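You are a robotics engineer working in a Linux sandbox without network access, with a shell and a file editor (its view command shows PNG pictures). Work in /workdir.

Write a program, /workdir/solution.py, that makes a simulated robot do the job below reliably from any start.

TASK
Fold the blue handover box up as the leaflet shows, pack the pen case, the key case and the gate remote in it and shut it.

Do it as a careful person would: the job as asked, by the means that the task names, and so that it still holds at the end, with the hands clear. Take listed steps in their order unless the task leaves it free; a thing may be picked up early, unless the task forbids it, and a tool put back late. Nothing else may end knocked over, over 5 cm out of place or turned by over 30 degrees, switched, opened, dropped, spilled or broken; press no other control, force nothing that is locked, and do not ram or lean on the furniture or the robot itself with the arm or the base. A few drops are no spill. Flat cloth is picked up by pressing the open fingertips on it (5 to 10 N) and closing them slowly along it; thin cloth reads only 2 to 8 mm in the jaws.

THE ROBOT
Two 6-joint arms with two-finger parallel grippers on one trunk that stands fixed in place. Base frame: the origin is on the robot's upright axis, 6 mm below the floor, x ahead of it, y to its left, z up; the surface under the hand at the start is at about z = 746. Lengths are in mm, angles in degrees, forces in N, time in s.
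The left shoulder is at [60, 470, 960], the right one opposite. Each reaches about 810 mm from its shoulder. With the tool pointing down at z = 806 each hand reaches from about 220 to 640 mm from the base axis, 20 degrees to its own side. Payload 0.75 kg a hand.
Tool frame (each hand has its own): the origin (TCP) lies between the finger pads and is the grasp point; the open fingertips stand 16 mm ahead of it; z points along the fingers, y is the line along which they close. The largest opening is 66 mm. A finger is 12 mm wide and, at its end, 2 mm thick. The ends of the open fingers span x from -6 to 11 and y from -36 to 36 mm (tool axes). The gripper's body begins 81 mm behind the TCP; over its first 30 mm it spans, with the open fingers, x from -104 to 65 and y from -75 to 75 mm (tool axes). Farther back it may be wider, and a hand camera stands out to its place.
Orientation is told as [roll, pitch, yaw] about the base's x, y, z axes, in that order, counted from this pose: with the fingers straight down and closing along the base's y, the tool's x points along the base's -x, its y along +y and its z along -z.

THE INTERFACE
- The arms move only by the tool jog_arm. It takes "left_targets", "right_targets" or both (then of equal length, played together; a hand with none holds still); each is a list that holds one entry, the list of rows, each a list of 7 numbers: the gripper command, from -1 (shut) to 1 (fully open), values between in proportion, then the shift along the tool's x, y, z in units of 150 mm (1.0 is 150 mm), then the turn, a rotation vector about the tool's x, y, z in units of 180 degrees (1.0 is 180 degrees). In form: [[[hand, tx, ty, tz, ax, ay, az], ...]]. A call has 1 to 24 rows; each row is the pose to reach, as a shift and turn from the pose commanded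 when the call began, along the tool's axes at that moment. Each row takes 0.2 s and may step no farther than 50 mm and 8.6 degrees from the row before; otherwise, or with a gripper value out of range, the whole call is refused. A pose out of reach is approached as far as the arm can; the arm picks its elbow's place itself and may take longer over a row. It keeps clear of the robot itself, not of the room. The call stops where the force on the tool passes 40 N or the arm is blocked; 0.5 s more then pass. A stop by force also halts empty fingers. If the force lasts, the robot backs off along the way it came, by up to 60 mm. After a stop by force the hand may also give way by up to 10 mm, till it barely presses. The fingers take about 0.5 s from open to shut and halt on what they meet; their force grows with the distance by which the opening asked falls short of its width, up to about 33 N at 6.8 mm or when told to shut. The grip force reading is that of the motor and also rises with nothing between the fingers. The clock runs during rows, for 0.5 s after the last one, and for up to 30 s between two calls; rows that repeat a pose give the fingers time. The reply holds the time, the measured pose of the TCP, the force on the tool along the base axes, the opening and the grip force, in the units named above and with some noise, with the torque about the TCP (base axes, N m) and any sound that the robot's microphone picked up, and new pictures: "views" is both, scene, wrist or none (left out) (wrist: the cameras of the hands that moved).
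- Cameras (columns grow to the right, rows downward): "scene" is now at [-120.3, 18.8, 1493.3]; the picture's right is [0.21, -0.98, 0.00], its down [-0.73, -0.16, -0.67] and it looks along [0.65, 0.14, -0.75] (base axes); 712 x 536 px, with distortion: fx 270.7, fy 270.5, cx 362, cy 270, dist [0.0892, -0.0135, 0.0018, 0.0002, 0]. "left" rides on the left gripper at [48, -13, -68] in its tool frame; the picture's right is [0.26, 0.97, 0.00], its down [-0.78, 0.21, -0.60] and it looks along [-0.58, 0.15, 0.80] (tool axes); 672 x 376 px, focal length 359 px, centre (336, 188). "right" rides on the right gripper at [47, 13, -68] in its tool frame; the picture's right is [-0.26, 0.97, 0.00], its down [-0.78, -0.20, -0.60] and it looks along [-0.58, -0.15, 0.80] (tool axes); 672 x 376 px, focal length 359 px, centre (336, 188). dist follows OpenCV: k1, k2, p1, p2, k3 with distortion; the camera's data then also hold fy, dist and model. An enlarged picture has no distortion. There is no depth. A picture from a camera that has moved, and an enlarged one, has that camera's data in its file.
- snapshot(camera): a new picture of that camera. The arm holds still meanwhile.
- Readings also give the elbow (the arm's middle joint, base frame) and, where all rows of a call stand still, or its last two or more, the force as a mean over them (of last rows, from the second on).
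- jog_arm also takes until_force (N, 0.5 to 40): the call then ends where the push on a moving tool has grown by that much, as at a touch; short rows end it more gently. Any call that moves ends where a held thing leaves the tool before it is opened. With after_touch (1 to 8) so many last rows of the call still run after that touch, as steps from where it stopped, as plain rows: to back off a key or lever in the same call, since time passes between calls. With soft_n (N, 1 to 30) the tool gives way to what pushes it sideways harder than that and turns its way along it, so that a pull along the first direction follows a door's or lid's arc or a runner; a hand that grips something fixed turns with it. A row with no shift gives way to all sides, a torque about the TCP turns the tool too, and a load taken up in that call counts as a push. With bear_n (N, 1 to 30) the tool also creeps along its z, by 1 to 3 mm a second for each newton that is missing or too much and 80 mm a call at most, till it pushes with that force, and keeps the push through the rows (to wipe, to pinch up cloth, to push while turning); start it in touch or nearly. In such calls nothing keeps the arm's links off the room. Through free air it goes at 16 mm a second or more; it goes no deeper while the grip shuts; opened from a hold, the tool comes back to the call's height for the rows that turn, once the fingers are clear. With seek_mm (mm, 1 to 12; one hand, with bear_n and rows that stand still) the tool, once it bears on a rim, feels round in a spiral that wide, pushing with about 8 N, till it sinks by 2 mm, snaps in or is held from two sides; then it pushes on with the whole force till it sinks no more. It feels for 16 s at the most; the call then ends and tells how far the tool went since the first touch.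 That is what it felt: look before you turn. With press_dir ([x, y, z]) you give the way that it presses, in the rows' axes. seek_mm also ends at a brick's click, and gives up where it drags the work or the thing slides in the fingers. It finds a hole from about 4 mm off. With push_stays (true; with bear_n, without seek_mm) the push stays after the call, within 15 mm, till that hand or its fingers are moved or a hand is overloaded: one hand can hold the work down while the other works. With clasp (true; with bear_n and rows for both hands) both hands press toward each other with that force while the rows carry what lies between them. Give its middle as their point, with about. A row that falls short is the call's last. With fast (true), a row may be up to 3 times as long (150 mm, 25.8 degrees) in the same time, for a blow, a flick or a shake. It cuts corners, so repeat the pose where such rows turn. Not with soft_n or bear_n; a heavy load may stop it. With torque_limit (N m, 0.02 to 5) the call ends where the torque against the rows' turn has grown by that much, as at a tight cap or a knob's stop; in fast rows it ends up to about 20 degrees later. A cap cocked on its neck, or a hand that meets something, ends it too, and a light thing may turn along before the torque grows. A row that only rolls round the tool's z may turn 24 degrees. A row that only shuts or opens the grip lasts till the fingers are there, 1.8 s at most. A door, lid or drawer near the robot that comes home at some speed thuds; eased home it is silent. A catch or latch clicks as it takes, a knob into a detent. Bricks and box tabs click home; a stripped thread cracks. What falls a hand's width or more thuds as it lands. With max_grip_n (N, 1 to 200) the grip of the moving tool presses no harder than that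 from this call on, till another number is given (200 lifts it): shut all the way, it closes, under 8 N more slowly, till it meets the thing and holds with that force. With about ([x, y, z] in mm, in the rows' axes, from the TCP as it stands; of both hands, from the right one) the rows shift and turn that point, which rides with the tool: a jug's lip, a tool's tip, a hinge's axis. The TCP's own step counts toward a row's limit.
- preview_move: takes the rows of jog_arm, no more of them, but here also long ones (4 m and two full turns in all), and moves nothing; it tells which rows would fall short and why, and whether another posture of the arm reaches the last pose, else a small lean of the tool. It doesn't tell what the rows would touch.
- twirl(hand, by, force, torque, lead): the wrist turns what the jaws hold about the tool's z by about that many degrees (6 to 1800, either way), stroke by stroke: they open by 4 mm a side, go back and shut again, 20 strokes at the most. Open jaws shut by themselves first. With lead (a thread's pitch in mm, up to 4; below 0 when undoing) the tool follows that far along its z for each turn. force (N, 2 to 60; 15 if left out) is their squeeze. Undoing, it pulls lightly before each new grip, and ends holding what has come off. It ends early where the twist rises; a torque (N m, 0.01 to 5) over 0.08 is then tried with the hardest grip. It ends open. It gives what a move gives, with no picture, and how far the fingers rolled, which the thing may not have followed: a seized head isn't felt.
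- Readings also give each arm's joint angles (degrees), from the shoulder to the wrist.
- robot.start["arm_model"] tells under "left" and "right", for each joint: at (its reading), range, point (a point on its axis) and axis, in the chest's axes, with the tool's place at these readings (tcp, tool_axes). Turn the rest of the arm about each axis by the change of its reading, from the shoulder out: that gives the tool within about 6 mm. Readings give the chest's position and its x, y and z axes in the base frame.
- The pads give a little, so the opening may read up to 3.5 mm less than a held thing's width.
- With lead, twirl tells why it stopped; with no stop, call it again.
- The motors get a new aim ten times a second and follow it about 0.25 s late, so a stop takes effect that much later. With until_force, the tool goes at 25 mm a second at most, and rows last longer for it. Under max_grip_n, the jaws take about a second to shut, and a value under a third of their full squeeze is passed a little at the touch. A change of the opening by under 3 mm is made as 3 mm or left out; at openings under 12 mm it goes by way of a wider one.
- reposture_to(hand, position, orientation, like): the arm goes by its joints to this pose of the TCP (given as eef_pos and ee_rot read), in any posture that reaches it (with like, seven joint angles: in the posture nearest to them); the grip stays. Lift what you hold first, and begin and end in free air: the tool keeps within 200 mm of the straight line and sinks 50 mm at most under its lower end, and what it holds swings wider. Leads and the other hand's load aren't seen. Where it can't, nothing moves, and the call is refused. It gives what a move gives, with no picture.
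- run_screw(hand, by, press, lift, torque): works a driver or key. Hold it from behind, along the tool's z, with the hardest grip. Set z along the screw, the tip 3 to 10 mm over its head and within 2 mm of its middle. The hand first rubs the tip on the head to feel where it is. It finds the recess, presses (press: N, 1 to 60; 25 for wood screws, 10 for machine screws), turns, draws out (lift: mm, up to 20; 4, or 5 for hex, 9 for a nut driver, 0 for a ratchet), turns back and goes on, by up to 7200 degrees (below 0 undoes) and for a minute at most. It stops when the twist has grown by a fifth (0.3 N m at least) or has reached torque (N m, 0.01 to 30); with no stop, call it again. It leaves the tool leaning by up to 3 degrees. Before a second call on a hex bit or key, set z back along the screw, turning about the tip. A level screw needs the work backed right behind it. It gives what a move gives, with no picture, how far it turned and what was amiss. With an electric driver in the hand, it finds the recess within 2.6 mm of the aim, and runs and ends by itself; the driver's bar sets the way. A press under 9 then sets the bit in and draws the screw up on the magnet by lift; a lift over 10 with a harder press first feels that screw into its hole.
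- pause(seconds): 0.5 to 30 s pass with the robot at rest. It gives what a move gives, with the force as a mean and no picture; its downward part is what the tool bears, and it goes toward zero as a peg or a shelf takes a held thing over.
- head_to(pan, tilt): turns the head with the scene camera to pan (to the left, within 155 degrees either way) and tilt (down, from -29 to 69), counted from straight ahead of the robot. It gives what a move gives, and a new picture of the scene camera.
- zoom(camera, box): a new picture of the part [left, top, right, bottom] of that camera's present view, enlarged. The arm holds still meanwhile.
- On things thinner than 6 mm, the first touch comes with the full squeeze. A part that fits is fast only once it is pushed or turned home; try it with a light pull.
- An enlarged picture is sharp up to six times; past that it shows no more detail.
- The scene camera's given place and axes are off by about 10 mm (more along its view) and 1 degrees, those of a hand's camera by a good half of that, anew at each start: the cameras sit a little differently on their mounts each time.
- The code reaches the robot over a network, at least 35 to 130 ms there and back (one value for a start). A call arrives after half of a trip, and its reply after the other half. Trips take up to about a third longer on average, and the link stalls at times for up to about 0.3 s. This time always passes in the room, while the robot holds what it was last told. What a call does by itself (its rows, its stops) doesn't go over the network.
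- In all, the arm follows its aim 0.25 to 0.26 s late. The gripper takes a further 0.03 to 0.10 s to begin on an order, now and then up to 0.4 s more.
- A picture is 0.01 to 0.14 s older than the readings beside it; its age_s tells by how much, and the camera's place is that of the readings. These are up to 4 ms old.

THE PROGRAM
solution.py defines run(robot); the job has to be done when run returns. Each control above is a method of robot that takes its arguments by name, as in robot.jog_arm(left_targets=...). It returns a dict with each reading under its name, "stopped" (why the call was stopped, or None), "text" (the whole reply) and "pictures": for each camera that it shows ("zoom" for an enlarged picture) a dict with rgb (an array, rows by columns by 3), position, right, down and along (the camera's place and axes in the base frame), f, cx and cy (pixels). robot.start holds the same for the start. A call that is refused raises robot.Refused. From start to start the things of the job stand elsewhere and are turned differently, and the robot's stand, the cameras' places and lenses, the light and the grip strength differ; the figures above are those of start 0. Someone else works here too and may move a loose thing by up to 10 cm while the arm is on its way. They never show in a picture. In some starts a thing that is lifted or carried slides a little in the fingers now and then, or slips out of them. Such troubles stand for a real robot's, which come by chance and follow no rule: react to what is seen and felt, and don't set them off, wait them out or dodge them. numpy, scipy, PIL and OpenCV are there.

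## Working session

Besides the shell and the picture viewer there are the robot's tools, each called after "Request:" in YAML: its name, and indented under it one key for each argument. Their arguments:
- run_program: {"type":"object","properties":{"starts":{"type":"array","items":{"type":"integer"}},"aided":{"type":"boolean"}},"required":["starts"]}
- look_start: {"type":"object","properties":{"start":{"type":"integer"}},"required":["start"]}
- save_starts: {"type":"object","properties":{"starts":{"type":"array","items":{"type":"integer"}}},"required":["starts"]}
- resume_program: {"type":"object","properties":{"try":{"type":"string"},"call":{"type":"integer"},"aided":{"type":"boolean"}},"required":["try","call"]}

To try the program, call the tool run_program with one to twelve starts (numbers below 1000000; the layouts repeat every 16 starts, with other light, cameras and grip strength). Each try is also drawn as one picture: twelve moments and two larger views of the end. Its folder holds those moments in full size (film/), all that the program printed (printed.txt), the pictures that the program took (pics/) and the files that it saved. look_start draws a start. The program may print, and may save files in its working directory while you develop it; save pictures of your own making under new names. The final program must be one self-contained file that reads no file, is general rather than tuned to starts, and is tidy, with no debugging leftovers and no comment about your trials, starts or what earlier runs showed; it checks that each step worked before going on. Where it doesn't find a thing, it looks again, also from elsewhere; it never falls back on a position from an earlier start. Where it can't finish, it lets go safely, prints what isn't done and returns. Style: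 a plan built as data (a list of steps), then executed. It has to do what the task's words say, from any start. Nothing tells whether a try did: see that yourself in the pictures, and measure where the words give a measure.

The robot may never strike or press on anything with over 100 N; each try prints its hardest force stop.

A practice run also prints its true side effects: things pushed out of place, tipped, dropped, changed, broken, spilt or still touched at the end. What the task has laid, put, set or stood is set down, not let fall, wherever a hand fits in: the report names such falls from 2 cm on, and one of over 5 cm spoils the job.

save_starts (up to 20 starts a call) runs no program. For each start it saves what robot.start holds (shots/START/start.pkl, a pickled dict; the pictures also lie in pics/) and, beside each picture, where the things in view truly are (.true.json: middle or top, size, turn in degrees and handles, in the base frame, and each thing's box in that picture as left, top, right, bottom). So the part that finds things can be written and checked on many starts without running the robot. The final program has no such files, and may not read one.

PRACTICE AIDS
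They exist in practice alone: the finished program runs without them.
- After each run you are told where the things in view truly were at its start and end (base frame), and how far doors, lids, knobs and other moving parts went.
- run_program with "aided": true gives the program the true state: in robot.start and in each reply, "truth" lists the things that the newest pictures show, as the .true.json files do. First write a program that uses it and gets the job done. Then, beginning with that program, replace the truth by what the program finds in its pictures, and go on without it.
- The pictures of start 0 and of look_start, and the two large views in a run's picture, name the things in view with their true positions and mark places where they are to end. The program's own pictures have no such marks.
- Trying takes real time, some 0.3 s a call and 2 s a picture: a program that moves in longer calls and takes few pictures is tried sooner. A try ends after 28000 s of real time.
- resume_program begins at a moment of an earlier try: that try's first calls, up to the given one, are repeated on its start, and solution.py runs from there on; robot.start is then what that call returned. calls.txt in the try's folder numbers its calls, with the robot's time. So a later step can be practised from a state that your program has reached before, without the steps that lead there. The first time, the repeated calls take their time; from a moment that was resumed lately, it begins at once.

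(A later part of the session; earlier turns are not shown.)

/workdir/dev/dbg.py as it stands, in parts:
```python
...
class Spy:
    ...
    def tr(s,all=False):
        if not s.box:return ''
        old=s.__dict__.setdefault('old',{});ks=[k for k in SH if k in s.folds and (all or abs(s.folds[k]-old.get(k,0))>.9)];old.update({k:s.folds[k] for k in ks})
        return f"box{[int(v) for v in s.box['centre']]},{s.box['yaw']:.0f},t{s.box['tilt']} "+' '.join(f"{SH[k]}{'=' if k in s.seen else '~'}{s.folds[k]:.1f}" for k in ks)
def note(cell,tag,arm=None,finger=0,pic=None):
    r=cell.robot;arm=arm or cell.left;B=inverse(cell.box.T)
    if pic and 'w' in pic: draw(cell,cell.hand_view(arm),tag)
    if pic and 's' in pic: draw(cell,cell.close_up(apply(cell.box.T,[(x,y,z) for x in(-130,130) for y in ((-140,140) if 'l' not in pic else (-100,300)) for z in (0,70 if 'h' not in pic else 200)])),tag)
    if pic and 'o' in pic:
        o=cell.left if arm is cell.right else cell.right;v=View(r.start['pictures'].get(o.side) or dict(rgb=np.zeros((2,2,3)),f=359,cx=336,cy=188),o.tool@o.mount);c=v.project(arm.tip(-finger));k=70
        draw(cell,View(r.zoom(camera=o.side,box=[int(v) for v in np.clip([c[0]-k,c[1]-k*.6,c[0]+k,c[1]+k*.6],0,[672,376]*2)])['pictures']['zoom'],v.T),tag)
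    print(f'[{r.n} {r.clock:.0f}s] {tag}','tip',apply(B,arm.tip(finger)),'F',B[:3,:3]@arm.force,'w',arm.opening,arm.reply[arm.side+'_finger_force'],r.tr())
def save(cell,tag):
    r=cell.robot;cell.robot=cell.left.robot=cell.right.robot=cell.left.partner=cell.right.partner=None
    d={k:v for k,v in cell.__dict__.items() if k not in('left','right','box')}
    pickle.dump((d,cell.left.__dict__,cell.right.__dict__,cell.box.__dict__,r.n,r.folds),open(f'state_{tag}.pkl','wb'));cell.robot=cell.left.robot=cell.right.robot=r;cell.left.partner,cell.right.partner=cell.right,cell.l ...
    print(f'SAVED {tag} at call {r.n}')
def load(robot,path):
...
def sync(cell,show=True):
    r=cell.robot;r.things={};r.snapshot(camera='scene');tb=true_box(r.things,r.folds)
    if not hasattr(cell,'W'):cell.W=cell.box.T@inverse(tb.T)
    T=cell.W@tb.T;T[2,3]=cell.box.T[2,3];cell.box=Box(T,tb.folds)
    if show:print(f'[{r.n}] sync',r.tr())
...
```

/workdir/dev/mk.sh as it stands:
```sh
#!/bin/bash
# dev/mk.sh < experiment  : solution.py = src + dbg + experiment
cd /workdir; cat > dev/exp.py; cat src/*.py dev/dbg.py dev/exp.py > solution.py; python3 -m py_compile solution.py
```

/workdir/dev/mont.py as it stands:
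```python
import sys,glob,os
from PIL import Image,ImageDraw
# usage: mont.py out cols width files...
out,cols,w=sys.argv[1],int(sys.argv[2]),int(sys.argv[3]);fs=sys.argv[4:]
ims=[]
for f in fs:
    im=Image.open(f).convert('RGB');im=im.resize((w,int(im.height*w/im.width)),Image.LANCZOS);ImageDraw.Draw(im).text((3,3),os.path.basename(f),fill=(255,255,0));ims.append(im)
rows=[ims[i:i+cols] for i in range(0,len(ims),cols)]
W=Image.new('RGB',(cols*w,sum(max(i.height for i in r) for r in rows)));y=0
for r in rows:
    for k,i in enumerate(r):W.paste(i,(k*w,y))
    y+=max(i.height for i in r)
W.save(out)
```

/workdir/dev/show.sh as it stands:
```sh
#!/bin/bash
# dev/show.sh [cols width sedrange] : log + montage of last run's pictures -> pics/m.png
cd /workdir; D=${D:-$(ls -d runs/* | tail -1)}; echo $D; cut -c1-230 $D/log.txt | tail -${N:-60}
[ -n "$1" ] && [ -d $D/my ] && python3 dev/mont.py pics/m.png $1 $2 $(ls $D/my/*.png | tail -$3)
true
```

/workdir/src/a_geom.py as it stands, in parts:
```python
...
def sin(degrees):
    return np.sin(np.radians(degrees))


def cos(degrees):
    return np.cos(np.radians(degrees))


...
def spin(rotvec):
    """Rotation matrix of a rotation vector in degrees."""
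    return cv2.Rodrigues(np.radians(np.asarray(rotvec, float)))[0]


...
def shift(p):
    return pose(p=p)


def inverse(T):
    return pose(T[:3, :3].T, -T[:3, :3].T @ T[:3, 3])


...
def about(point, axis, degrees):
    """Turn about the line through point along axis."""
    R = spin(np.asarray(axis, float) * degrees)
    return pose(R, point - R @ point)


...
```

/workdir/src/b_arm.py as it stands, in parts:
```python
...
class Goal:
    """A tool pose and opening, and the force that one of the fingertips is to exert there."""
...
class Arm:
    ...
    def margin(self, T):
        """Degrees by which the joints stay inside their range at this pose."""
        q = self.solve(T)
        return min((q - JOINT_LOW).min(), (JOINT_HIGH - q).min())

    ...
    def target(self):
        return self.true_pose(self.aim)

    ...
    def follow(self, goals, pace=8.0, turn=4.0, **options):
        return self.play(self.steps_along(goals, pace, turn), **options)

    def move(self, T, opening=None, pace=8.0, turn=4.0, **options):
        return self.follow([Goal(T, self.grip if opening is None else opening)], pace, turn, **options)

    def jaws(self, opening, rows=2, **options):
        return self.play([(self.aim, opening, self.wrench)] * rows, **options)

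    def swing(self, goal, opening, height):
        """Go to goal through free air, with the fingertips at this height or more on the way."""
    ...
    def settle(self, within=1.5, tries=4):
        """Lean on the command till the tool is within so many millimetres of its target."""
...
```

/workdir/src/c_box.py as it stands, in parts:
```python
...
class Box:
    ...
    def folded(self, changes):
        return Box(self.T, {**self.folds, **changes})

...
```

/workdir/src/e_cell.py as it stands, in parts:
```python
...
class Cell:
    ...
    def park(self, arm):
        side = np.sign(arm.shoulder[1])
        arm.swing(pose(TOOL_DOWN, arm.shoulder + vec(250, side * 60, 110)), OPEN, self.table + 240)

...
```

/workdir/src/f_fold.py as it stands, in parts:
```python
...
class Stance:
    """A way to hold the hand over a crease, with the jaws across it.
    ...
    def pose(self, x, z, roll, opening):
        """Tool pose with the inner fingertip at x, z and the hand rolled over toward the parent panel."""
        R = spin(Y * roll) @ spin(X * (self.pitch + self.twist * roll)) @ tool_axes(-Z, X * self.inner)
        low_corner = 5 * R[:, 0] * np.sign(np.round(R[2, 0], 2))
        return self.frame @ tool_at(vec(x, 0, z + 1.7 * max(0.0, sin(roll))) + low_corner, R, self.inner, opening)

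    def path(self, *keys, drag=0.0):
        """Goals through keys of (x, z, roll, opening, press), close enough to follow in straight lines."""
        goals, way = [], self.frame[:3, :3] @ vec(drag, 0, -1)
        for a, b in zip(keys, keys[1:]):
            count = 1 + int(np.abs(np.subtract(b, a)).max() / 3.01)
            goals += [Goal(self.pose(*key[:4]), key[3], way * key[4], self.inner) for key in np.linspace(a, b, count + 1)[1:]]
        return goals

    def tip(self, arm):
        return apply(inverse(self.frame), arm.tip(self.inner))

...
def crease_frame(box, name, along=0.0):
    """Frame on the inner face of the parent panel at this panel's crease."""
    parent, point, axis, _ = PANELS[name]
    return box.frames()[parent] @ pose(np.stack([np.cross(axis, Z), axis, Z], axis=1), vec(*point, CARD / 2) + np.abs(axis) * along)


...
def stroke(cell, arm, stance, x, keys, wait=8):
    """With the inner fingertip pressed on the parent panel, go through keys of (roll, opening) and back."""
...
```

```bash
cd /workdir && cat src/d_vision.py src/e_cell.py; for f in dev/exp_lift.py dev/exp_anchor.py dev/exp_front.py dev/exp_back.py; do echo "#### $f"; cat $f; done
```

```text
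# ---------------------------------------------------------------- seeing

def camera_pose(picture):
    return pose(squared(np.stack([picture["right"], picture["down"], picture["along"]], axis=1)), picture["position"])


class View:
    """A picture with the pose of its camera."""

    def __init__(self, picture, T):
        self.picture, self.T = picture, T
        self.rgb = picture["rgb"].astype(np.float32)
        self.light = self.rgb.max(axis=2)
        tint = self.rgb[..., 2] - self.rgb[..., 0]
        card = tint > np.maximum(18, 0.3 * self.light)
        self.blue = np.clip(tint / np.median(np.append(tint[card], 60)), -1, 1.2).astype(np.float32)

    def project(self, points):
        p = self.picture
        local = apply(inverse(self.T), points)
        xy = local[..., :2] / np.maximum(local[..., 2:], 1.0)
        if "dist" in p:
            r2 = np.minimum((xy ** 2).sum(-1, keepdims=True), 3)
            xy = xy * (1 + p["dist"][0] * r2 + p["dist"][1] * r2 ** 2)
        return xy * (p["f"], p.get("fy", p["f"])) + (p["cx"] - 0.5, p["cy"] - 0.5)

    def sample(self, image, pixels, outside=np.nan):
        pixels = np.clip(pixels, -99, 9999).astype(np.float32)
        return cv2.remap(image, pixels[..., 0], pixels[..., 1], cv2.INTER_LINEAR, borderValue=outside)

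    def from_above(self, image, corner, shape, cell):
        """The image laid on the level plane through corner; rows run along y, columns along x."""
        rows, columns = np.indices(shape)
        return self.sample(image, self.project(corner + cell * (columns[..., None] * X + rows[..., None] * Y)), 0)

    def slopes(self, points, normals):
        """Pixels along the image normals for each millimetre that the points move."""
        here = self.project(points)
        return np.stack([((self.project(points + 0.1 * axis) - here) * normals).sum(1) * 10 for axis in (X, Y, Z)], axis=1)


def twist_columns(slopes, points, frame):
    """Change of each edge's place for a shift (mm) and turn (degrees) of the points in this frame."""
    turning = np.radians(np.cross(points - frame[:3, 3], slopes))
    return np.hstack([slopes @ frame[:3, :3], turning @ frame[:3, :3]])


def robust_step(J, misses, scale, drift, doubt):
    """Gauss-Newton step that discounts outliers and pulls back toward the first guess."""
    step, prior = np.zeros(J.shape[1]), 1 / np.square(doubt)
    for spread in (3, 2, 1.4, 1, 1):
        weights = 1 / (1 + ((misses - J @ step) / (scale * spread)) ** 2) ** 2 / (2 * scale) ** 2
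        H = J.T @ (J * weights[:, None])
        step = np.linalg.solve(H + np.diag(prior), J.T @ (weights * misses) - prior * drift)
    return step, H


def finger_edges(view, reach):
    """Outline points of the open fingers, their image normals, and how far off the picture shows them."""
    points, normals = [], []
    for finger in (1, -1):
        corners = (FINGER[:8] + Y * OPEN / 2) * (1, finger, 1)
        pixels = view.project(corners)
        hull = cv2.convexHull(pixels.astype(np.float32), returnPoints=False)[:, 0]
        for a, b in zip(hull, np.roll(hull, -1)):
            if min(a, b) < 4:
                run = pixels[b] - pixels[a]
                count = 1 + int(norm(run) / 4)
                points += [corners[a] + (corners[b] - corners[a]) * (k + 0.5) / count for k in range(count)]
                normals += [unit(vec(run[1], -run[0]))] * count
    points, normals = np.array(points), np.array(normals)
    offsets = np.arange(-reach - 3, reach + 3.1, 0.5)
    light = view.sample(view.light, view.project(points)[:, None] + normals[:, None] * offsets[:, None], 0)
    root = np.sqrt(np.minimum(light, 100))
    rise = np.where(root[:, :-10] < 7.5, root[:, 10:] - root[:, :-10], 0)
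    window = rise.argmax(1)[:, None] + np.arange(10)
    weights = np.maximum(np.take_along_axis(np.diff(light), window, axis=1), 1e-3) ** 2
    misses = (weights * (offsets[window] + 0.25)).sum(1) / weights.sum(1)
    found = rise.max(1) > 2.5
    return points[found], normals[found], misses[found]


def fit_mount(views, mount):
    """True pose of a hand camera in the tool frame, from how the open fingers look."""
    drift = np.zeros(6)
    for reach in (70, 50, 30, 15, 8, 4, 3):
        rows, misses = [], []
        for view in views:
            view.T = inverse(small_pose(drift)) @ mount
            points, normals, miss = finger_edges(view, reach)
            rows.append(twist_columns(view.slopes(points, normals), points, np.eye(4)))
            misses.append(miss)
        drift += robust_step(np.vstack(rows), np.concatenate(misses), reach / 4, drift, vec(6, 6, 6, 0.15, 0.15, 0.15))[0]
    return inverse(small_pose(drift)) @ mount


def find_blank(view, height):
    """Rough pose of the flat blank on a table of about this height, or None."""
    cell, corner = 5.0, vec(-350, -900, height)
    votes = np.where(view.blue > 0.5, 1.0, np.where(view.blue < -0.15, -1.0, 0.0) * (view.light > 75))
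    chart = view.from_above(votes.astype(np.float32), corner, (400, 310), cell)
    best = (0.0, None)
    for yaw in range(0, 360, 3):
        shape = np.full((141, 141), 0, np.float32)
        for outline in OUTLINES:
            cv2.fillPoly(shape, [np.round(outline @ spin(Z * yaw)[:2, :2].T / cell + 70).astype(np.int32)], 1)
        pattern = 2 * shape - cv2.dilate(shape, np.ones((7, 7)))
        _, score, _, (column, row) = cv2.minMaxLoc(cv2.matchTemplate(chart, pattern, cv2.TM_CCORR) / shape.sum())
        if score > best[0]:
            best = score, pose(spin(Z * yaw), corner + cell * vec(column + 70, row + 70, 0))
    return best[1] if best[0] > 0.6 else None


def rim_edges(view, reach):
    """Rim points of the flat blank, their image normals, and how far off the picture shows them."""
    points = EDGE_POINT + Z * CARD / 2
    pixels = view.project(points)
    run = unit(view.project(points + np.cross(Z, EDGE_OUT)) - pixels)
    normals = np.stack([-run[:, 1], run[:, 0]], axis=1)
    offsets = np.arange(-reach - 6, reach + 6.1, 0.5)
    probes = pixels[:, None] + normals[:, None] * offsets[:, None]
    blue, light = view.sample(view.blue, probes), view.sample(view.light, probes)
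    before, after = blue[:, 12:-13] - 0.3, blue[:, 13:-12] - 0.3
    edge = ((before >= 0) & (after < 0) & (blue[:, 6:-19] > 0.55) & (np.minimum(blue[:, 19:-6], blue[:, 25:]) < 0)
            & (np.maximum(light[:, 19:-6], light[:, 25:]) > 70))
    places = np.where(edge, offsets[12:-13] + 0.5 * before / (before - after + 1e-9), np.inf)
    misses = places[np.arange(len(points)), np.abs(places).argmin(1)]
    found = np.isfinite(misses)
    return points[found], normals[found], misses[found]


def fit_camera(view):
    """Refine view.T, a camera's pose in the flat blank's frame. Returns the fit's weight matrix, or None."""
    for reach in (60, 50, 40, 30, 20, 12, 8, 5, 3, 3):
        points, normals, misses = rim_edges(view, reach)
        J = -twist_columns(view.slopes(points, normals), points, view.T)
        step, H = robust_step(J, misses, reach / 5, np.zeros(6), vec(12, 12, 12, 4, 4, 4))
        view.T = view.T @ small_pose(step)
    if (np.abs(misses) < 0.7).sum() < max(90, 0.75 * len(misses)):
        return None
    return np.linalg.cholesky(np.linalg.inv(np.linalg.inv(H) + np.diag([0.1] * 3 + [0.004] * 3))).T


# ---------------------------------------------------------------- the work place

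TABLE_GUESS = 742.0


class Cell:
    """The robot, and what it knows of the things on the table."""

    def __init__(self, robot):
        self.robot = robot
        self.left, self.right = Arm(robot, "left"), Arm(robot, "right")
        self.left.partner, self.right.partner = self.right, self.left
        self.head = robot.start["pictures"]["scene"]
        self.head_pose = camera_pose(self.head)
        self.table = TABLE_GUESS
        self.box = None

    def overview(self):
        return View(self.robot.snapshot(camera="scene")["pictures"]["scene"], self.head_pose)

    def close_up(self, points):
        """Enlarged picture from the head that holds all these points."""
        pixels = View(self.head, self.head_pose).project(points)
        size = self.head["rgb"].shape[1::-1]
        corners = np.clip([pixels.min(0) - 7, pixels.max(0) + 8], 0, size)
        reply = self.robot.zoom(camera="scene", box=[int(v) for v in corners.ravel()])
        return View(reply["pictures"]["zoom"], self.head_pose)

    def hand_view(self, arm):
        return View(self.robot.snapshot(camera=arm.side)["pictures"][arm.side], arm.tool @ arm.mount)

    def park(self, arm):
        side = np.sign(arm.shoulder[1])
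        arm.swing(pose(TOOL_DOWN, arm.shoulder + vec(250, side * 60, 110)), OPEN, self.table + 240)

    def sight_blank(self):
        """Pose of the flat blank as the head sees it."""
        T = find_blank(self.overview(), self.table + CARD / 2)
        if T is None:
            raise Trouble("the flat blank is not in view")
        view = self.close_up(apply(T, EDGE_POINT))
        view.T = inverse(T) @ self.head_pose
        if fit_camera(view) is None:
            raise Trouble("the blank's outline does not fit")
        return self.head_pose @ inverse(view.T)


def level(T):
    return pose(spin(Z * heading(T[:3, 0])), T[:3, 3])


def leaning(arm, point, lean, yaw):
    """Fingers down, then turned about the upright by yaw and leant away from the arm's shoulder."""
    return spin(np.cross(unit((point - arm.shoulder) * (1, 1, 0)), Z) * lean) @ spin(Z * yaw) @ TOOL_DOWN


def find_the_blank(cell):
    for arm in (cell.left, cell.right):
        arm.reposture(shift(Z * 15) @ arm.command)
        cell.park(arm)
    for pan, tilt in ((8, 48), (30, 48), (-15, 48)):
        cell.head = cell.robot.head_to(pan=pan, tilt=tilt)["pictures"]["scene"]
        cell.head_pose = camera_pose(cell.head)
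        try:
            T = cell.sight_blank()
        except Trouble:
            continue
        cell.box = Box(level(T))
        cell.head_pose = cell.box.T @ inverse(T) @ cell.head_pose
        cell.table = T[2, 3] - CARD / 2
        return
    raise Trouble("the flat blank was not found")


def survey_poses(cell, arm):
    """Varied tool poses from which the hand camera sees the blank."""
    centre = cell.box.at(0, 40, 0)
    out = unit((centre - arm.shoulder) * (1, 1, 0))
    across = np.cross(Z, out)
    poses = []
    for lean, cant, yaw, distance in ((0, 0, 0, 380), (20, 20, 60, 330), (50, -15, 130, 340), (20, -20, 90, 300),
                                      (-10, 15, 10, 290), (15, -15, -60, 380), (35, 15, -110, 300)):
        for extra in range(0, 60, 5):
            R = spin(-across * (lean + extra * 0.4)) @ spin(out * cant) @ spin(Z * (heading(out) + yaw)) @ TOOL_DOWN
            sight = R @ unit(arm.mount[:3, 2] - 0.15 * arm.mount[:3, 1])
            T = pose(R, centre - out * extra * 2 - sight * (distance + 3 * extra) - R @ arm.mount[:3, 3])
            T[2, 3] = max(T[2, 3], cell.table + 130, 990 if T[0, 3] < 280 else 0)
            if arm.margin(T) > 8:
                poses.append(T)
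                break
    return poses


def calibrate(cell, side):
    """Find the arm's joint offsets and camera mount from pictures of the flat blank."""
    arm = getattr(cell, side)
    shots = []
    for T in survey_poses(cell, arm):
        arm.swing(T, OPEN, cell.table + 100)
        shots.append((arm.joints(), cell.hand_view(arm)))
    cell.park(arm)
    arm.mount = mount = fit_mount([view for _, view in shots], arm.mount)
    for _ in range(2):
        fits = []
        for q, view in shots:
            view.T = inverse(cell.box.T) @ arm.true_pose(q) @ arm.mount
            weight = fit_camera(view)
            if weight is not None:
                fits.append((q, cell.box.T @ view.T, weight))

        def misfit(x):
            arm.offsets, arm.base, arm.mount = x[:6], x[6:9], about(TIP, x[9:], 1) @ mount
            return np.concatenate([x / np.repeat((2.5, 15, 0.2), (6, 3, 3))] + [
                weight @ pose_vector(inverse(T) @ arm.true_pose(q) @ arm.mount) for q, T, weight in fits])

        misses = misfit(least_squares(misfit, np.zeros(12), loss="soft_l1").x)[12:]
    pickle.dump((fits,mount),open(f'cal_{side}.pkl','wb'))  #DEV
    print('calib', side, len(shots), len(fits), arm.offsets, arm.base, np.abs(misses).reshape(-1, 6).max(1))  #DEV
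    if len(fits) < 4 or np.median(np.abs(misses)) > 2:
        raise Trouble(f"the {side} hand's pictures of the blank do not agree")
#### dev/exp_lift.py
def pick(arm,frame,K,pitches,inners=(1,-1)):
  S=[Stance(frame,p,i) for p in pitches for i in inners]
  M=[min(arm.margin(s.pose(*k[:4])) for k in K) for s in S];print(np.array(M))
  return S[int(np.argmax(np.minimum(M,12)))]
def outer(xo,zo,r,w):return (xo+w*cos(r),zo-w*sin(r),r,w,0)
@experiment
def run(robot):
  cell=load(robot,'042_start0/state_ears.pkl');a,b=cell.left,cell.right;sync(cell)
  name=('side',-1);S=cell.box.folds[name]
  def on(h,w):return (-h*cos(S)+w/2*sin(S),h*sin(S)+w/2*cos(S),S-90,w,0)
  st=pick(a,crease_frame(cell.box,name,-10),[on(75,36),on(22,36)],(-20,))
  a.swing(st.pose(*on(70,36)[:4]),36,cell.table+100);a.settle(2)
  a.follow(st.path(on(70,36),on(22,36)));a.jaws(0,4,max_grip_n=200);note(cell,'grip',a)
  hold=inverse(cell.box.T)@a.target;goal=pose(spin(Z*-4),(420,170,cell.box.T[2,3]))
  a.move(shift(Z*2)@goal@hold,pace=10);a.settle(2);sync(cell);note(cell,'carried',a);save(cell,'k')
  low=a.target
  def arc(F,r=85):return outer(-r*cos(F),max(6,r*sin(F)),-45,66)
  K=[outer(-122,6,-45,66),arc(0,92),arc(12,88),arc(30),arc(50),arc(70)]
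  sb=pick(b,crease_frame(cell.box,'front',-55),K,(0,10,-10,20))
  b.swing(sb.pose(*K[0][:4]),66,cell.table+100);b.settle(2)
  a.move(shift(Z*30)@low,pace=5);note(cell,'lifted',a,0,'s')
  b.follow(sb.path(*K[:2]));note(cell,'under',b,-sb.inner,'s')
  b.follow(sb.path(*K[1:3]))
  a.follow([Goal(low,0,-Z*8)],pace=4);note(cell,'lowered',a,0,'s')
  for k in(2,3,4):
    b.follow(sb.path(*K[k:k+2]));note(cell,f'arc{k}',b,-sb.inner)
  b.reply=robot.pause(seconds=7);note(cell,'held',a,0,'s')
  b.follow(sb.path(arc(70),arc(45),outer(-75,40,-45,66),outer(-120,45,-45,66),outer(-170,80,-45,66)));cell.park(b)
  a.follow([Goal(low,0)]*2);a.jaws(30,3);a.move(a.target@shift(-Z*60));sync(cell);note(cell,'free',a,0,'s');save(cell,'l')
#### dev/exp_anchor.py
def pick(arm,frame,K,pitches,inners=(1,-1)):
  S=[Stance(frame,p,i) for p in pitches for i in inners]
  M=[min(arm.margin(s.pose(*k[:4])) for k in K) for s in S];print(np.array(M))
  return S[int(np.argmax(np.minimum(M,10)))]
def outer(xo,zo,r,w):return (xo+w*cos(r),zo-w*sin(r),r,w,0)
@experiment
def run(robot):
  cell=load(robot,'050_start0/state_l.pkl');a,b=cell.left,cell.right;robot.tr()
  spot=cell.box.at(10,35,1.5);move=vec(410,80,0)-cell.box.T[:3,3]*(1,1,0)
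  R=cell.box.T[:3,:3]@spin(X*-30)@spin(Z*0)@TOOL_DOWN
  print(a.margin(tool_at(spot,R)),a.margin(tool_at(spot+move,R)))
  a.swing(tool_at(spot+Z*8,R),0,cell.table+100);a.settle(2)
  T=tool_at(spot,R)
  a.follow([Goal(T,0),Goal(T,0,-Z*10)],pace=2)
  a.follow([Goal(shift(move)@T,0,-Z*10+2*unit(move))],pace=10);a.settle(3)
  a.follow([Goal(a.target,0,-Z*26-5*cell.box.T[:3,1])]*4);sync(cell);note(cell,'anchor',a);save(cell,'g')
  arm=b
  def key(B,r,rho=40):
    P=vec(5,52)+rho*vec(cos(B),-sin(B))+1.5*vec(sin(B),cos(B));return (*P,r,(P[0]+1.5)/cos(r),0)
  K=[(-100,42,-35,6,0),(-60,48,-35,10,0),(-30,66,-35,30,0),(-1,76,-35,42,0),(17,72,-35,45,0),(32,58,-35,45,0),key(10,-24),key(35,-15),key(55,-8),key(75,-3),key(88,0)]
  FF=[(2,-2),(4,-1),(5,0),(9,5),(3,12),(0,14),(0,14),(0,10),(0,6),(0,4)]
  st=pick(b,crease_frame(cell.box,'front',0),K,(0,-10,-20,-30))
  arm.swing(st.pose(*K[0][:4]),K[0][3],cell.table+100);arm.settle(1.5)
  for i,(k0,k1) in enumerate(zip(K,K[1:])):
    G=[Goal(g.T,g.opening,st.frame[:3,0]*FF[i][0]-Z*FF[i][1],st.inner) for g in st.path(k0,k1)]
    arm.follow(G);note(cell,f'k{np.round(k1[:4])}',arm,st.inner,'s' if i in(2,4,9) else None)
    if i==2:save(cell,'h')
  arm.jaws(0,4);note(cell,'clamp',arm,1);save(cell,'f')
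  arm.reply=robot.pause(seconds=5)
  arm.jaws(25,4);note(cell,'open',arm,1);print(robot.tr(1))
#### dev/exp_front.py
def pick(arm,frame,K,pitches,inners=(1,-1)):
  S=[Stance(frame,p,i) for p in pitches for i in inners]
  M=[min(arm.margin(s.pose(*k[:4])) for k in K) for s in S];print(np.array(M))
  return S[int(np.argmax(np.minimum(M,10)))]
@experiment
def run(robot):
  cell=load(robot,'051_start0/state_g.pkl');a,b=cell.left,cell.right;robot.tr()
  arm=b
  K0=[(-88,78,-45,45,0),(-62,50,-45,35,0),(-52,33,-45,18,0),(-55,26,-38,0,0),(-58,8,-20,0,0),(-48,26,-30,20,0),(-42,22,-35,14,0),(-44,18,-35,0,0),(-47,6,-18,0,0),(-47,1,-5,0,0),(-47,1,3,0,0)]
  st=pick(b,crease_frame(cell.box,'front',-5),K0,(-20,-30,-38))
  arm.swing(st.pose(*K0[0][:4]),K0[0][3],cell.table+100);arm.settle(1.5)
  for i,(k0,k1) in enumerate(zip(K0,K0[1:])):
    arm.follow(st.path(k0,k1),max_grip_n=200)
    if i in(3,9):arm.hold(1 if i==3 else 9)
    if i>2:note(cell,f'k{np.round(k1[:4])}',arm,st.inner)
  arm.follow(st.path(K0[-1],(-45,3,-15,8,0),(-42,20,-20,22,0),(-50,80,-25,36,0),(-95,85,-35,10,0)),max_grip_n=200);sync(cell);save(cell,'h')
  def key(B,r,rho=40):
    P=vec(4,53)+rho*vec(cos(B),-sin(B))+1.5*vec(sin(B),cos(B));return (*P,r,(P[0]+2.5)/cos(r),0)
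  K=[(-90,46,-35,10,0),(-66,46,-35,20,0),(-50,56,-35,40,0),(-32,62,-38,55,0),(-6,63,-42,62,0),(13,63,-42,62,0),(13,63,-42,45,0),(37,68,-42,55,0),(42,52,-28,51,0),key(20,-20),key(35,-15),key(55,-8),key(75,-3),key(88,0)]
  FF=[(0,0),(3,0),(3,2),(4,3),(4,4),(4,3),(5,1),(2,12),(0,18),(0,14),(0,10),(0,6),(0,4)]
  S=[Stance(crease_frame(cell.box,'front',-20),p,i,(p-p0)/45) for p in(-15,-25,-35) for p0 in(10,0) for i in(1,-1)]
  M=[min(arm.margin(g.T) for g in s.path(*K)[::3]) for s in S];print(np.array(M));st=S[int(np.argmax(np.minimum(M,8)))]
  arm.swing(st.pose(*K[0][:4]),K[0][3],cell.table+100);arm.settle(1.5)
  for i,(k0,k1) in enumerate(zip(K,K[1:])):
    G=[Goal(g.T,g.opening,st.frame[:3,0]*FF[i][0]-Z*FF[i][1],st.inner) for g in st.path(k0,k1)]
    ok=arm.follow(G);note(cell,f'k{np.round(k1[:4])}',arm,st.inner)
    if not ok:return
  arm.jaws(0,4);note(cell,'clamp',arm,1);save(cell,'f')
  arm.hold(3)
  arm.jaws(25,4);note(cell,'open',arm,1);print(robot.tr(1));save(cell,'o')
#### dev/exp_back.py
def pick(arm,frame,K,pitches,inners=(1,-1)):
  S=[Stance(frame,p,i) for p in pitches for i in inners]
  M=[min(arm.margin(g.T) for g in s.path(*K)[::3]) for s in S];print(np.array(M))
  return S[int(np.argmax(np.minimum(M,8)))]
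def outer(xo,zo,r,w):return (xo+w*cos(r),zo-w*sin(r),r,w,0)
@experiment
def run(robot):
  cell=load(robot,'068_start0/state_s.pkl');a,b=cell.left,cell.right;robot.tr();cell.park(a)
  K=[(7.5+10,62,0,28,0),(7.5+10,14,0,28,0)]
  sb=pick(b,crease_frame(cell.box,'front',-10),K,(-25,-35),(1,))
  b.swing(sb.pose(*K[0][:4]),28,cell.table+90);b.settle(2);b.follow(sb.path(*K));b.jaws(0,4,max_grip_n=200)
  hold=inverse(cell.box.T)@b.target;low=pose(spin(Z*-3),(412,92,cell.box.T[2,3]))@hold
  b.follow([Goal(shift(Z*8)@b.target,0),Goal(shift(Z*8)@low,0),Goal(low,0)]);b.settle(2);sync(cell);save(cell,'t')
  def arc(F,r=222):return outer(-r*cos(F),max(6,r*sin(F)),-45,66)
  def on(F,r,roll,w,p=0):return (-r*cos(F)+w/2*sin(F),r*sin(F)+w/2*cos(F),roll,w,p)
  K=[outer(-256,6,-45,66),arc(0,225),arc(5),*[arc(F) for F in range(20,91,10)]]
  K2=[K[-1],arc(75),arc(60),on(48,220,-42,50),on(42,197,-48,24),on(42,197,-48,0),on(30,197,-35,0),on(15,196,-20,0),on(0,195,0,0,5),on(0,195,0,0,12),on(0,195,46,0,10)]
  sa=pick(a,crease_frame(cell.box,'back',0),K+K2,(0,10,-10,20,-20))
  a.swing(sa.pose(*K[0][:4]),66,cell.table+100);a.settle(2)
  b.move(shift(Z*20)@about(b.tip(),cell.box.T[:3,0],2)@low,pace=5,turn=1);note(cell,'lifted',b)
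  a.follow(sa.path(*K[:3]));note(cell,'under',a,-sa.inner)
  b.follow([Goal(low,0,-Z*8)],pace=4,turn=1);note(cell,'lowered',b)
  for k in(2,5,8):
    a.follow(sa.path(*K[k:k+4])[::2]);note(cell,f'arc{k}',a,-sa.inner)
    if robot.folds['lid']>20:return
  save(cell,'u')
  for i,(k0,k1) in enumerate(zip(K2,K2[1:])):
    a.follow(sa.path(k0,k1),max_grip_n=200)
    if i>0:note(cell,f'k{np.round(k1[:4])}',a,sa.inner)
  a.hold(12);note(cell,'held',a,sa.inner,'sl')
  a.follow(sa.path(K2[-1],(-195,0,0,5,3),(-195,0,-3,23,0),(-188,12,-3,27,0),(-175,110,-3,40,0)));sync(cell);save(cell,'v')
```

```bash
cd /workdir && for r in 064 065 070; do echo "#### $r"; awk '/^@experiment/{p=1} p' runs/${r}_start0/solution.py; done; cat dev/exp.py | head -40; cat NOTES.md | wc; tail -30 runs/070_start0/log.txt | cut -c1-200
```

```text
#### 064
@experiment
def run(robot):
  cell=load(robot,'060_start0/state_f.pkl');a,b=cell.left,cell.right;robot.tr()
  arm=b
  arm.hold(2);fti(cell,'hold',arm)
  T=arm.tool;P=arm.tip(0);ax=T[:3,1]
  for p in(8,14,20):
    arm.follow([Goal(about(P,ax,d)@T,0,-Z*p) for d in(0,8,-8,8,-8,0)]);fti(cell,f'wig{p}',arm)
  for g in(16,12):
    arm.follow([Goal(T,16)]*3,max_grip_n=200);fti(cell,'open',arm)
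    arm.jaws(0,8,max_grip_n=g);fti(cell,f'g{g}',arm)
    arm.follow([Goal(about(P,ax,d)@T,0,-Z*12) for d in(0,8,-8,8,-8,0)]);fti(cell,f'wig',arm)
  arm.follow([Goal(T,22)]*3,max_grip_n=200);fti(cell,'open',arm);save(cell,'p')
#### 065
@experiment
def run(robot):
  cell=load(robot,'064_start0/state_p.pkl');a,b=cell.left,cell.right;robot.tr()
  arm=b
  T=arm.tool;ax=T[:3,1]
  for rep in range(2):
    U=shift(Z*20)@T;P=apply(U,TIP)
    arm.move(U,22);arm.settle(2);arm.jaws(0,4);U=arm.tool;P=arm.tip();fti(cell,'grip',arm)
    arm.follow([Goal(shift(-Z*1.2*i)@about(P,ax,d)@U,0,-Z*20) for i,d in enumerate((0,0,8,-8,8,-8,8,-8,8,-8,0))]);fti(cell,f'wig',arm)
    arm.follow([Goal(arm.tool,0)]*3);arm.jaws(22,3);fti(cell,'open',arm)
  arm.move(arm.target@shift(-Z*65));sync(cell);save(cell,'q')
  st=Stance(crease_frame(cell.box,'front',-20),-35,1)
  arm.move(st.pose(7,62,0,0),0);arm.settle(1)
  for p in(8,16,24):
    arm.follow(st.path((7,54,0,0,p),(7,53.5,0,0,p))*3);fti(cell,f'p{p}',arm)
  arm.hold(4);fti(cell,'held',arm)
  arm.move(st.pose(7,62,0,0),0);fti(cell,'off',arm);save(cell,'r')
#### 070
@experiment
def run(robot):
  cell=load(robot,'069_start0/state_v.pkl');a,b=cell.left,cell.right;robot.tr()
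  b.follow([Goal(b.tool,0)]*2);b.jaws(28,3);b.move(b.target@shift(-Z*70));cell.park(b);sync(cell)
  for name in(('wing',1),('wing',-1),'flap'):
    L=42.8;al=0 if name=='flap' else 215
    for k in range(8):
      rest=cell.box.folds[name]
      if rest>(100 if name=='flap' else 88):break
      st=pick(a,crease_frame(cell.box.folded({'back':0,'lid':0}),name,al),[(5,0,-3,50,0),(5,0,46,30,0)],(0,-17,17))
      if rest<27:pinch_up(cell,a,st,L*(cos(rest)-.09*sin(rest)),rest<6,*((16,1,8) if rest<1.5 else (25,1.5,5) if rest<7 else (45,3,6)))
      elif rest<70:crease_over(cell,a,st,5,0,L*cos(rest)+15,0)
      else:stroke(cell,a,st,46,[(0,66),(30,56),(36,28),(8,17)] if name=='flap' else [(0,66),(30,56),(36,28),(34,21)])
      sync(cell)
      if rest>=70:break
    save(cell,'w')
def pick(arm,frame,K,pitches,inners=(1,-1)):
  S=[Stance(frame,p,i) for p in pitches for i in inners]
  M=[min(arm.margin(g.T) for g in s.path(*K)[::3]) for s in S];print(np.array(M))
  return S[int(np.argmax(np.minimum(M,6)))]
@experiment
def run(robot):
  cell=load(robot,'069_start0/state_v.pkl');a,b=cell.left,cell.right;robot.tr()
  b.follow([Goal(b.tool,0)]*2);b.jaws(28,3);b.move(b.target@shift(-Z*70));cell.park(b);sync(cell)
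  for name in(('wing',1),('wing',-1),'flap'):
    L=42.8;al=0 if name=='flap' else 215
    for k in range(8):
      rest=cell.box.folds[name]
      if rest>(100 if name=='flap' else 88):break
      st=pick(a,crease_frame(cell.box.folded({'back':0,'lid':0}),name,al),[(5,0,-3,50,0),(5,0,46,30,0)],(0,-17,17))
      if rest<27:pinch_up(cell,a,st,L*(cos(rest)-.09*sin(rest)),rest<6,*((16,1,8) if rest<1.5 else (25,1.5,5) if rest<7 else (45,3,6)))
      elif rest<70:crease_over(cell,a,st,5,0,L*cos(rest)+15,0)
      else:stroke(cell,a,st,46,[(0,66),(30,56),(36,28),(8,17)] if name=='flap' else [(0,66),(30,56),(36,28),(34,21)])
      sync(cell)
      if rest>=70:break
    save(cell,'w')
     51    1699   10396
[592] sync box[445, 98, 749],19,t1 LW=12.5
[17.8 16.9  0.7  0.1 25.1  5.9]
[595 1556s] pressed -0.2 tip [-83.2 212.3   2.1] F [-0.6  0.4 16. ] w 55.4 0.5 box[445, 98, 753],19,t4 
[596 1558s] pinched 0.2 tip [-84.3 212.6   2.2] F [ 1.2 -1.5 23. ] w 46.9 12.6 box[444, 98, 753],19,t4 
[598 1568s] held 42.9 tip [-88.  212.    3.5] F [-8.  -5.  21.6] w 39.6 11.6 box[444, 98, 753],18,t4 LW=55.0
[601] sync box[448, 103, 748],20,t0 LW=29.2
[17.7 16.   0.2 -0.4 25.4  5.2]
[604 1578s] pressed -0.1 tip [-84.2 215.9   2.1] F [-0.6  1.5 26.2] w 53.5 0.0 box[448, 103, 753],20,t4 
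[605 1583s] shut tip [-81.2 211.5   5.4] F [-11.2   3.2  31. ] w 28.1 32.5 box[461, 105, 753],20,t4 LW=35.9
  TXT 606 stopped in row 12 (left hand): the force on the tool passed its limit at 40 N (the readings are from after the stop); the commanded pose is now the measured one
[608 1596s] over 13.7 tip [-77.7 209.8   7.2] F [ 2.1 -0.9  5.1] w 30.0 8.1 box[464, 104, 753],19,t4 LW=40.7
  TXT 609 stopped in row 6 (left hand): the force on the tool passed its limit at 41 N (the readings are from after the stop); the commanded pose is now the measured one
[611] sync box[476, 103, 748],18,t0 LW=29.5
[20.  19.1  4.4  3.8 21.7 10.3]
[615 1608s] pressed 0.0 tip [-85.8 215.5   1.8] F [-0.4  2.  25.1] w 51.8 0.1 box[476, 103, 753],18,t4 
[616 1612s] shut tip [-82.  210.4   6.5] F [-13.7   5.2  32.9] w 26.4 32.8 box[487, 102, 753],17,t4 LW=37.5
  TXT 617 stopped in row 11 (left hand): the force on the tool passed its limit at 40 N (the readings are from after the stop); the commanded pose is now the measured one
[619 1625s] over 10.8 tip [-79.8 208.2  21.2] F [ 3.8  2.5 21.1] w 1.7 33.3 box[481, 98, 753],18,t4 LW=100.1
[623] sync box[485, 101, 748],18,t0 lid=-1.1 LW=66.5
[21.  20.1  5.5  4.8 20.5 11.3]
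[627 1642s] pressed 0.2 tip [-85.5 216.1   2. ] F [-1.1  3.2 24.7] w 32.0 0.2 box[485, 101, 753],18,t4 lid=0.0
[628 1645s] shut tip [-87.7 216.2   1.9] F [-5.2  3.6 19.2] w 1.7 32.8 box[484, 101, 753],17,t4 LW=90.3
[632 1663s] over 45.6 tip [-85.3 215.5   2.9] F [-5.   2.4 16.8] w 1.7 33.5 box[483, 99, 753],17,t4 LW=134.1
[636] sync box[484, 100, 748],17,t0 LW=79.4
SAVED w at call 636
[22.4 23.6 11.5 17.8  5.4  6.2]
[639 1683s] pressed 0.2 tip [ -0.5 233.7   2. ] F [-4.   1.4 25.1] w 65.3 0.1 box[484, 100, 753],17,t4 
[643 1703s] over 8.2 tip [ -0.8 235.2   2.4] F [-2.3  3.1 22.6] w 18.2 7.6 box[484, 100, 753],17,t4 flap=172.0
[647] sync box[484, 100, 748],17,t0 flap=103.2
SAVED w at call 647
```

```bash
cd /workdir && dev/mk.sh <<'E'
def pick(arm,frame,K,pitches,inners=(1,-1)):
  S=[Stance(frame,p,i) for p in pitches for i in inners]
  M=[min(arm.margin(g.T) for g in s.path(*K)[::3]) for s in S];print(np.array(M))
  return S[int(np.argmax(np.minimum(M,6)))]
def outer(xo,zo,r,w):return (xo+w*cos(r),zo-w*sin(r),r,w,0)
@experiment
def run(robot):
  cell=load(robot,'070_start0/state_w.pkl');a,b=cell.left,cell.right;robot.tr()
  keys=[(0,66),(30,56),(36,28),(34,21)]
  for name in(('wing',1),('wing',-1)):
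    st=pick(a,crease_frame(cell.box.folded({'back':0,'lid':0}),name,212),[(46,0,*k,0) for k in keys],(0,-17,17))
    stroke(cell,a,st,46,keys);sync(cell)
  cell.park(a)
  K=[(7.5+10,62,0,28,0),(7.5+10,14,0,28,0)]
  sb=pick(b,crease_frame(cell.box,'front',-10),K,(-25,-35,-45),(1,))
  b.swing(sb.pose(*K[0][:4]),28,cell.table+90);b.settle(2);b.follow(sb.path(*K));b.jaws(0,4,max_grip_n=200)
  hold=inverse(cell.box.T)@b.target;low=pose(spin(Z*-3),(412,92,cell.box.T[2,3]))@hold
  b.follow([Goal(shift(Z*8)@b.target,0),Goal(shift(Z*8)@low,0),Goal(low,0)]);b.settle(2);sync(cell);note(cell,'carried',b,0,'sl');print(robot.tr(1));save(cell,'x')
E
```

```text
(no output)
```

Request:
resume_program:
  try: "070_start0"
  call: 647
  aided: true

```text
start 0: the program ran to its end; ended at 1814 s after 36 calls; force stops 5, the hardest at 53 N; side effects: keybox front is still touched; keybox inner is still touched; picture: runs/071_start0/film.png
truly, at the start (base frame, mm): blue handover box middle [463.0, 194.0, 748.0], turned -6.0 degrees; pen case middle [538.0, -149.0, 761.0], turned -81.0 degrees; blue handover box inside top [464.0, 196.0, 749.0], turned -6.0 degrees; key case middle [408.0, -139.0, 761.0], turned -78.0 degrees; gate remote middle [477.0, -176.0, 760.0], turned -90.0 degrees; blue handover box left front ear middle [333.0, 103.0, 748.0], turned to -0.0 degrees (shut 90.0, open 0.0); blue handover box left side middle [344.0, 207.0, 748.0], turned to 0.0 degrees (shut 90.0, open 0.0); handover goods tray middle [475.0, -156.0, 751.0], turned -83.0 degrees; blue handover box front wall middle [452.0, 90.0, 748.0], turned to -0.0 degrees (shut 90.0, open 0.0); blue handover box wall top middle [449.0, 61.0, 748.0], turned to -0.0 degrees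 (shut 90.0, open 0.0); blue handover box left back ear middle [356.0, 311.0, 748.0], turned to 0.0 degrees (shut 90.0, open 0.0); blue handover box inner wall middle [446.0, 33.0, 748.0], turned to -0.0 degrees (shut 90.0, open 0.0); blue handover box back wall middle [475.0, 298.0, 748.0], turned to -0.0 degrees (shut 90.0, open 0.0); blue handover box right front ear middle [571.0, 77.0, 748.0], turned to -0.0 degrees (shut 90.0, open 0.0); blue handover box right side middle [582.0, 181.0, 748.0], turned to 0.0 degrees (shut 90.0, open 0.0); blue handover box left lid wing middle [377.0, 412.0, 748.0], turned to 0.0 degrees (shut 90.0, open 0.0)
truly, at the end (base frame, mm): blue handover box middle [416.0, 105.0, 748.0], turned -3.0 degrees; pen case middle [539.0, -151.0, 761.0], turned -81.0 degrees; gate remote middle [478.0, -178.0, 760.0], turned -90.0 degrees; blue handover box inner wall middle [413.0, 33.0, 774.0], turned to 89.8 degrees (shut 90.0, open 0.0); blue handover box front wall middle [412.0, 26.0, 774.0], turned to 89.5 degrees (shut 90.0, open 0.0); blue handover box wall top middle [413.0, 29.0, 799.0], turned to 90.7 degrees (shut 90.0, open 0.0); blue handover box left front ear middle [348.0, 32.0, 774.0], turned to 89.6 degrees (shut 90.0, open 0.0); blue handover box left side middle [322.0, 110.0, 774.0], turned to 89.3 degrees (shut 90.0, open 0.0); blue handover box right side middle [510.0, 101.0, 774.0], turned to 89.3 degrees (shut 90.0, open 0.0); blue handover box left back ear middle [354.0, 186.0, 774.0], turned to 85.3 degrees (shut 90.0, open 0.0); blue handover box right back ear middle [485.0, 180.0, 774.0], turned to 85.6 degrees (shut 90.0, open 0.0); blue handover box back wall middle [421.0, 210.0, 750.0], turned to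 4.5 degrees (shut 90.0, open 0.0); handover goods tray middle [475.0, -159.0, 751.0], turned -83.0 degrees; blue handover box lid middle [425.0, 309.0, 757.0], turned to -0.8 degrees (shut 90.0, open 0.0); blue handover box left lid wing middle [336.0, 315.0, 777.0], turned to 91.1 degrees (shut 90.0, open 0.0); blue handover box right lid wing middle [515.0, 307.0, 777.0], turned to 90.7 degrees (shut 90.0, open 0.0)
truly, parts that move: blue handover box left front ear turns from 90 (shut) to 0 (open) degrees: -0 at the start, -0 to 89.6 on the way, 89.6 at the end; blue handover box left side turns from 90 (shut) to 0 (open) degrees: 0 at the start, 0 to 89.5 on the way, 89.3 at the end; blue handover box front wall turns from 90 (shut) to 0 (open) degrees: -0 at the start, -0 to 89.9 on the way, 89.5 at the end; blue handover box wall top turns from 90 (shut) to 0 (open) degrees: -0 at the start, -0 to 92.2 on the way, 90.7 at the end; blue handover box left back ear turns from 90 (shut) to 0 (open) degrees: 0 at the start, 0 to 85.9 on the way, 85.3 at the end; blue handover box inner wall turns from 90 (shut) to 0 (open) degrees: -0 at the start, -0 to 89.8 on the way, 89.8 at the end; blue handover box back wall turns from 90 (shut) to 0 (open) degrees: -0 at the start, -0 to 5.8 on the way, 4.5 at the end; blue handover box right front ear turns from 90 (shut) to 0 (open) degrees: -0 at the start, -0 to -0 on the way, -0 at the end
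```

```bash
cd /workdir && dev/show.sh 3 500 3
```

```text
runs/071_start0
[-0.5 13.9 -6.8 23.7 -5.6 -5.8]
[650 1724s] pressed 0.3 tip [ 45.3 211.9   2.1] F [ 0.5 -1.9 22.8] w 64.7 0.8 box[484, 100, 753],17,t4 
[653 1741s] over 33.7 tip [ 46.  212.9   3.1] F [ 4.9 -0.5 15.3] w 22.1 0.0 box[484, 100, 753],17,t4 RW=152.1
[657] sync box[483, 99, 748],17,t0 RW=90.7
[25.8 25.8 13.3 12.7 20.2 19. ]
[660 1759s] pressed 0.1 tip [-45.9 212.    2.1] F [-0.9  1.6 26. ] w 64.0 0.0 box[483, 100, 754],17,t4 
[663 1775s] over 33.7 tip [-48.8 212.    2.9] F [-4.5 -0.9 20.4] w 19.8 0.0 box[483, 100, 754],17,t4 LW=152.9
[667] sync box[484, 99, 748],17,t0 LW=91.1
[ 2.1  8.6 11.1]
[681] sync box[416, 106, 748],-3,t0 I=89.8
[682 1811s] carried tip [ -4.7 -75.2  19.6] F [ 3.1 10.7 -1.7] w 8.2 33.0 box[416, 106, 748],-3,t0 
box[416, 106, 748],-3,t0 L=89.3 R=89.3 LF=89.6 RF~89.5 LB=85.3 RB=85.6 F=89.5 T=90.8 I=89.8 B=4.5 lid=-0.8 flap~103.2 LW~91.1 RW~90.7
SAVED x at call 682
```

```bash
cd /workdir && dev/mk.sh <<'E'
def pick(arm,frame,K,pitches,inners=(1,-1)):
  S=[Stance(frame,p,i) for p in pitches for i in inners]
  M=[min(arm.margin(g.T) for g in s.path(*K)[::3]) for s in S];print(np.array(M))
  return S[int(np.argmax(np.minimum(M,6)))]
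def outer(xo,zo,r,w,p=0):return (xo+w*cos(r),zo-w*sin(r),r,w,p)
@experiment
def run(robot):
  cell=load(robot,'071_start0/state_x.pkl');a,b=cell.left,cell.right;robot.tr()
  low=b.target
  def arc(F,r=180):return outer(-r*cos(F)-1.5*sin(F),max(6,r*sin(F)-1.5),-45,66)
  def lid(L,r=130,p=0):return outer(r*sin(L)-1.5*cos(L),50+r*cos(L)+1.5*sin(L),-45,66,p)
  K=[outer(-215,6,-45,66),arc(0,183),arc(5),*[arc(F) for F in range(20,91,10)]]
  K2=[K[-1]]+[lid(L) for L in range(10,91,10)]
  sa=pick(a,crease_frame(cell.box,'back',0),K+K2,(0,10,-10,20,-20))
  a.swing(sa.pose(*K[0][:4]),66,cell.table+100);a.settle(2)
  b.move(shift(Z*16)@about(b.tip(),cell.box.T[:3,0],2)@low,pace=5,turn=1);note(cell,'lifted',b)
  a.follow(sa.path(*K[:3]));note(cell,'under',a,-sa.inner)
  b.follow([Goal(low,0,-Z*8)],pace=4,turn=1);note(cell,'lowered',b)
  for k in(2,5,8):
    a.follow(sa.path(*K[k:k+4])[::2]);note(cell,f'arc{k}',a,-sa.inner,'sh' if k==8 else None)
  save(cell,'y')
  for i,(k0,k1) in enumerate(zip(K2,K2[1:])):
    a.follow(sa.path(k0,k1));note(cell,f'lid{i*10+10}',a,-sa.inner,'sh' if i in(2,5,7,8) else None);print(a.reply.get('heard',''),end='')
    if i==2:
      save(cell,'z');b.follow([Goal(b.tool,0)]*2);b.jaws(28,3);b.move(b.target@shift(-Z*50));b.move(shift(-Y*80)@b.target);cell.park(b);note(cell,'gone',a,-sa.inner)
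  a.follow([Goal(a.target,66,-Z*12,-sa.inner)]*3);print(a.reply.get('heard',''));a.hold(8);note(cell,'held',a,-sa.inner,'s');save(cell,'z2')
  a.move(shift(Z*80)@a.target,pace=4);a.hold(3);note(cell,'off',a,-sa.inner,'sh');print(robot.tr(1))
E
```

```text
(no output)
```

Request:
resume_program:
  try: "071_start0"
  call: 682
  aided: true

```text
start 0: the program ran to its end; ended at 1889 s after 34 calls; force stops 1, the hardest at 40 N; side effects: keybox lid is still touched; picture: runs/072_start0/film.png
truly, at the start (base frame, mm): blue handover box middle [463.0, 194.0, 748.0], turned -6.0 degrees; pen case middle [538.0, -149.0, 761.0], turned -81.0 degrees; blue handover box inside top [464.0, 196.0, 749.0], turned -6.0 degrees; key case middle [408.0, -139.0, 761.0], turned -78.0 degrees; gate remote middle [477.0, -176.0, 760.0], turned -90.0 degrees; blue handover box left front ear middle [333.0, 103.0, 748.0], turned to -0.0 degrees (shut 90.0, open 0.0); blue handover box left side middle [344.0, 207.0, 748.0], turned to 0.0 degrees (shut 90.0, open 0.0); handover goods tray middle [475.0, -156.0, 751.0], turned -83.0 degrees; blue handover box front wall middle [452.0, 90.0, 748.0], turned to -0.0 degrees (shut 90.0, open 0.0); blue handover box wall top middle [449.0, 61.0, 748.0], turned to -0.0 degrees (shut 90.0, open 0.0); blue handover box left back ear middle [356.0, 311.0, 748.0], turned to 0.0 degrees (shut 90.0, open 0.0); blue handover box inner wall middle [446.0, 33.0, 748.0], turned to -0.0 degrees (shut 90.0, open 0.0); blue handover box back wall middle [475.0, 298.0, 748.0], turned to -0.0 degrees (shut 90.0, open 0.0); blue handover box right front ear middle [571.0, 77.0, 748.0], turned to -0.0 degrees (shut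 90.0, open 0.0); blue handover box right side middle [582.0, 181.0, 748.0], turned to 0.0 degrees (shut 90.0, open 0.0); blue handover box left lid wing middle [377.0, 412.0, 748.0], turned to 0.0 degrees (shut 90.0, open 0.0)
truly, at the end (base frame, mm): blue handover box middle [388.0, -16.0, 751.0], turned 2.0 degrees; pen case middle [544.0, -179.0, 761.0], turned -85.0 degrees; blue handover box inside top [388.0, -14.0, 753.0], turned 2.0 degrees; key case middle [415.0, -160.0, 761.0], turned -82.0 degrees; gate remote middle [481.0, -201.0, 760.0], turned -94.0 degrees; blue handover box lid flap middle [387.0, 33.0, 944.0], turned to 103.7 degrees (shut 90.0, open 0.0); blue handover box right lid wing middle [476.0, 45.0, 879.0], turned to 90.5 degrees (shut 90.0, open 0.0); blue handover box lid middle [386.0, 62.0, 879.0], turned to 15.5 degrees (shut 90.0, open 0.0); blue handover box left lid wing middle [294.0, 40.0, 879.0], turned to 81.6 degrees (shut 90.0, open 0.0); blue handover box back wall middle [386.0, 67.0, 780.0], turned to 79.0 degrees (shut 90.0, open 0.0); blue handover box right side middle [482.0, -14.0, 777.0], turned to 89.2 degrees (shut 90.0, open 0.0); blue handover box left back ear middle [320.0, 57.0, 780.0], turned to 88.8 degrees (shut 90.0, open 0.0); blue handover box wall top middle [390.0, -94.0, 799.0], turned to 89.2 degrees (shut 90.0, open 0.0); blue handover box inner wall middle [390.0, -89.0, 774.0], turned to 89.9 degrees (shut 90.0, open 0.0); blue handover box front wall middle [390.0, -96.0, 774.0], turned to 89.4 degrees (shut 90.0, open 0.0); blue handover box left side middle [294.0, -20.0, 777.0], turned to 89.2 degrees (shut 90.0, open 0.0)
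truly, parts that move: blue handover box left front ear turns from 90 (shut) to 0 (open) degrees: -0 at the start, -0 to 89.6 on the way, 89.6 at the end; blue handover box left side turns from 90 (shut) to 0 (open) degrees: 0 at the start, 0 to 89.3 on the way, 89.2 at the end; blue handover box front wall turns from 90 (shut) to 0 (open) degrees: -0 at the start, -0 to 90 on the way, 89.4 at the end; blue handover box wall top turns from 90 (shut) to 0 (open) degrees: -0 at the start, -0 to 90.8 on the way, 89.2 at the end; blue handover box left back ear turns from 90 (shut) to 0 (open) degrees: 0 at the start, 0 to 92.8 on the way, 88.8 at the end; blue handover box inner wall turns from 90 (shut) to 0 (open) degrees: -0 at the start, -0 to 89.9 on the way, 89.9 at the end; blue handover box back wall turns from 90 (shut) to 0 (open) degrees: -0 at the start, -0 to 90.7 on the way, 79 at the end; blue handover box right front ear turns from 90 (shut) to 0 (open) degrees: -0 at the start, -0 to -0 on the way, -0 at the end
```

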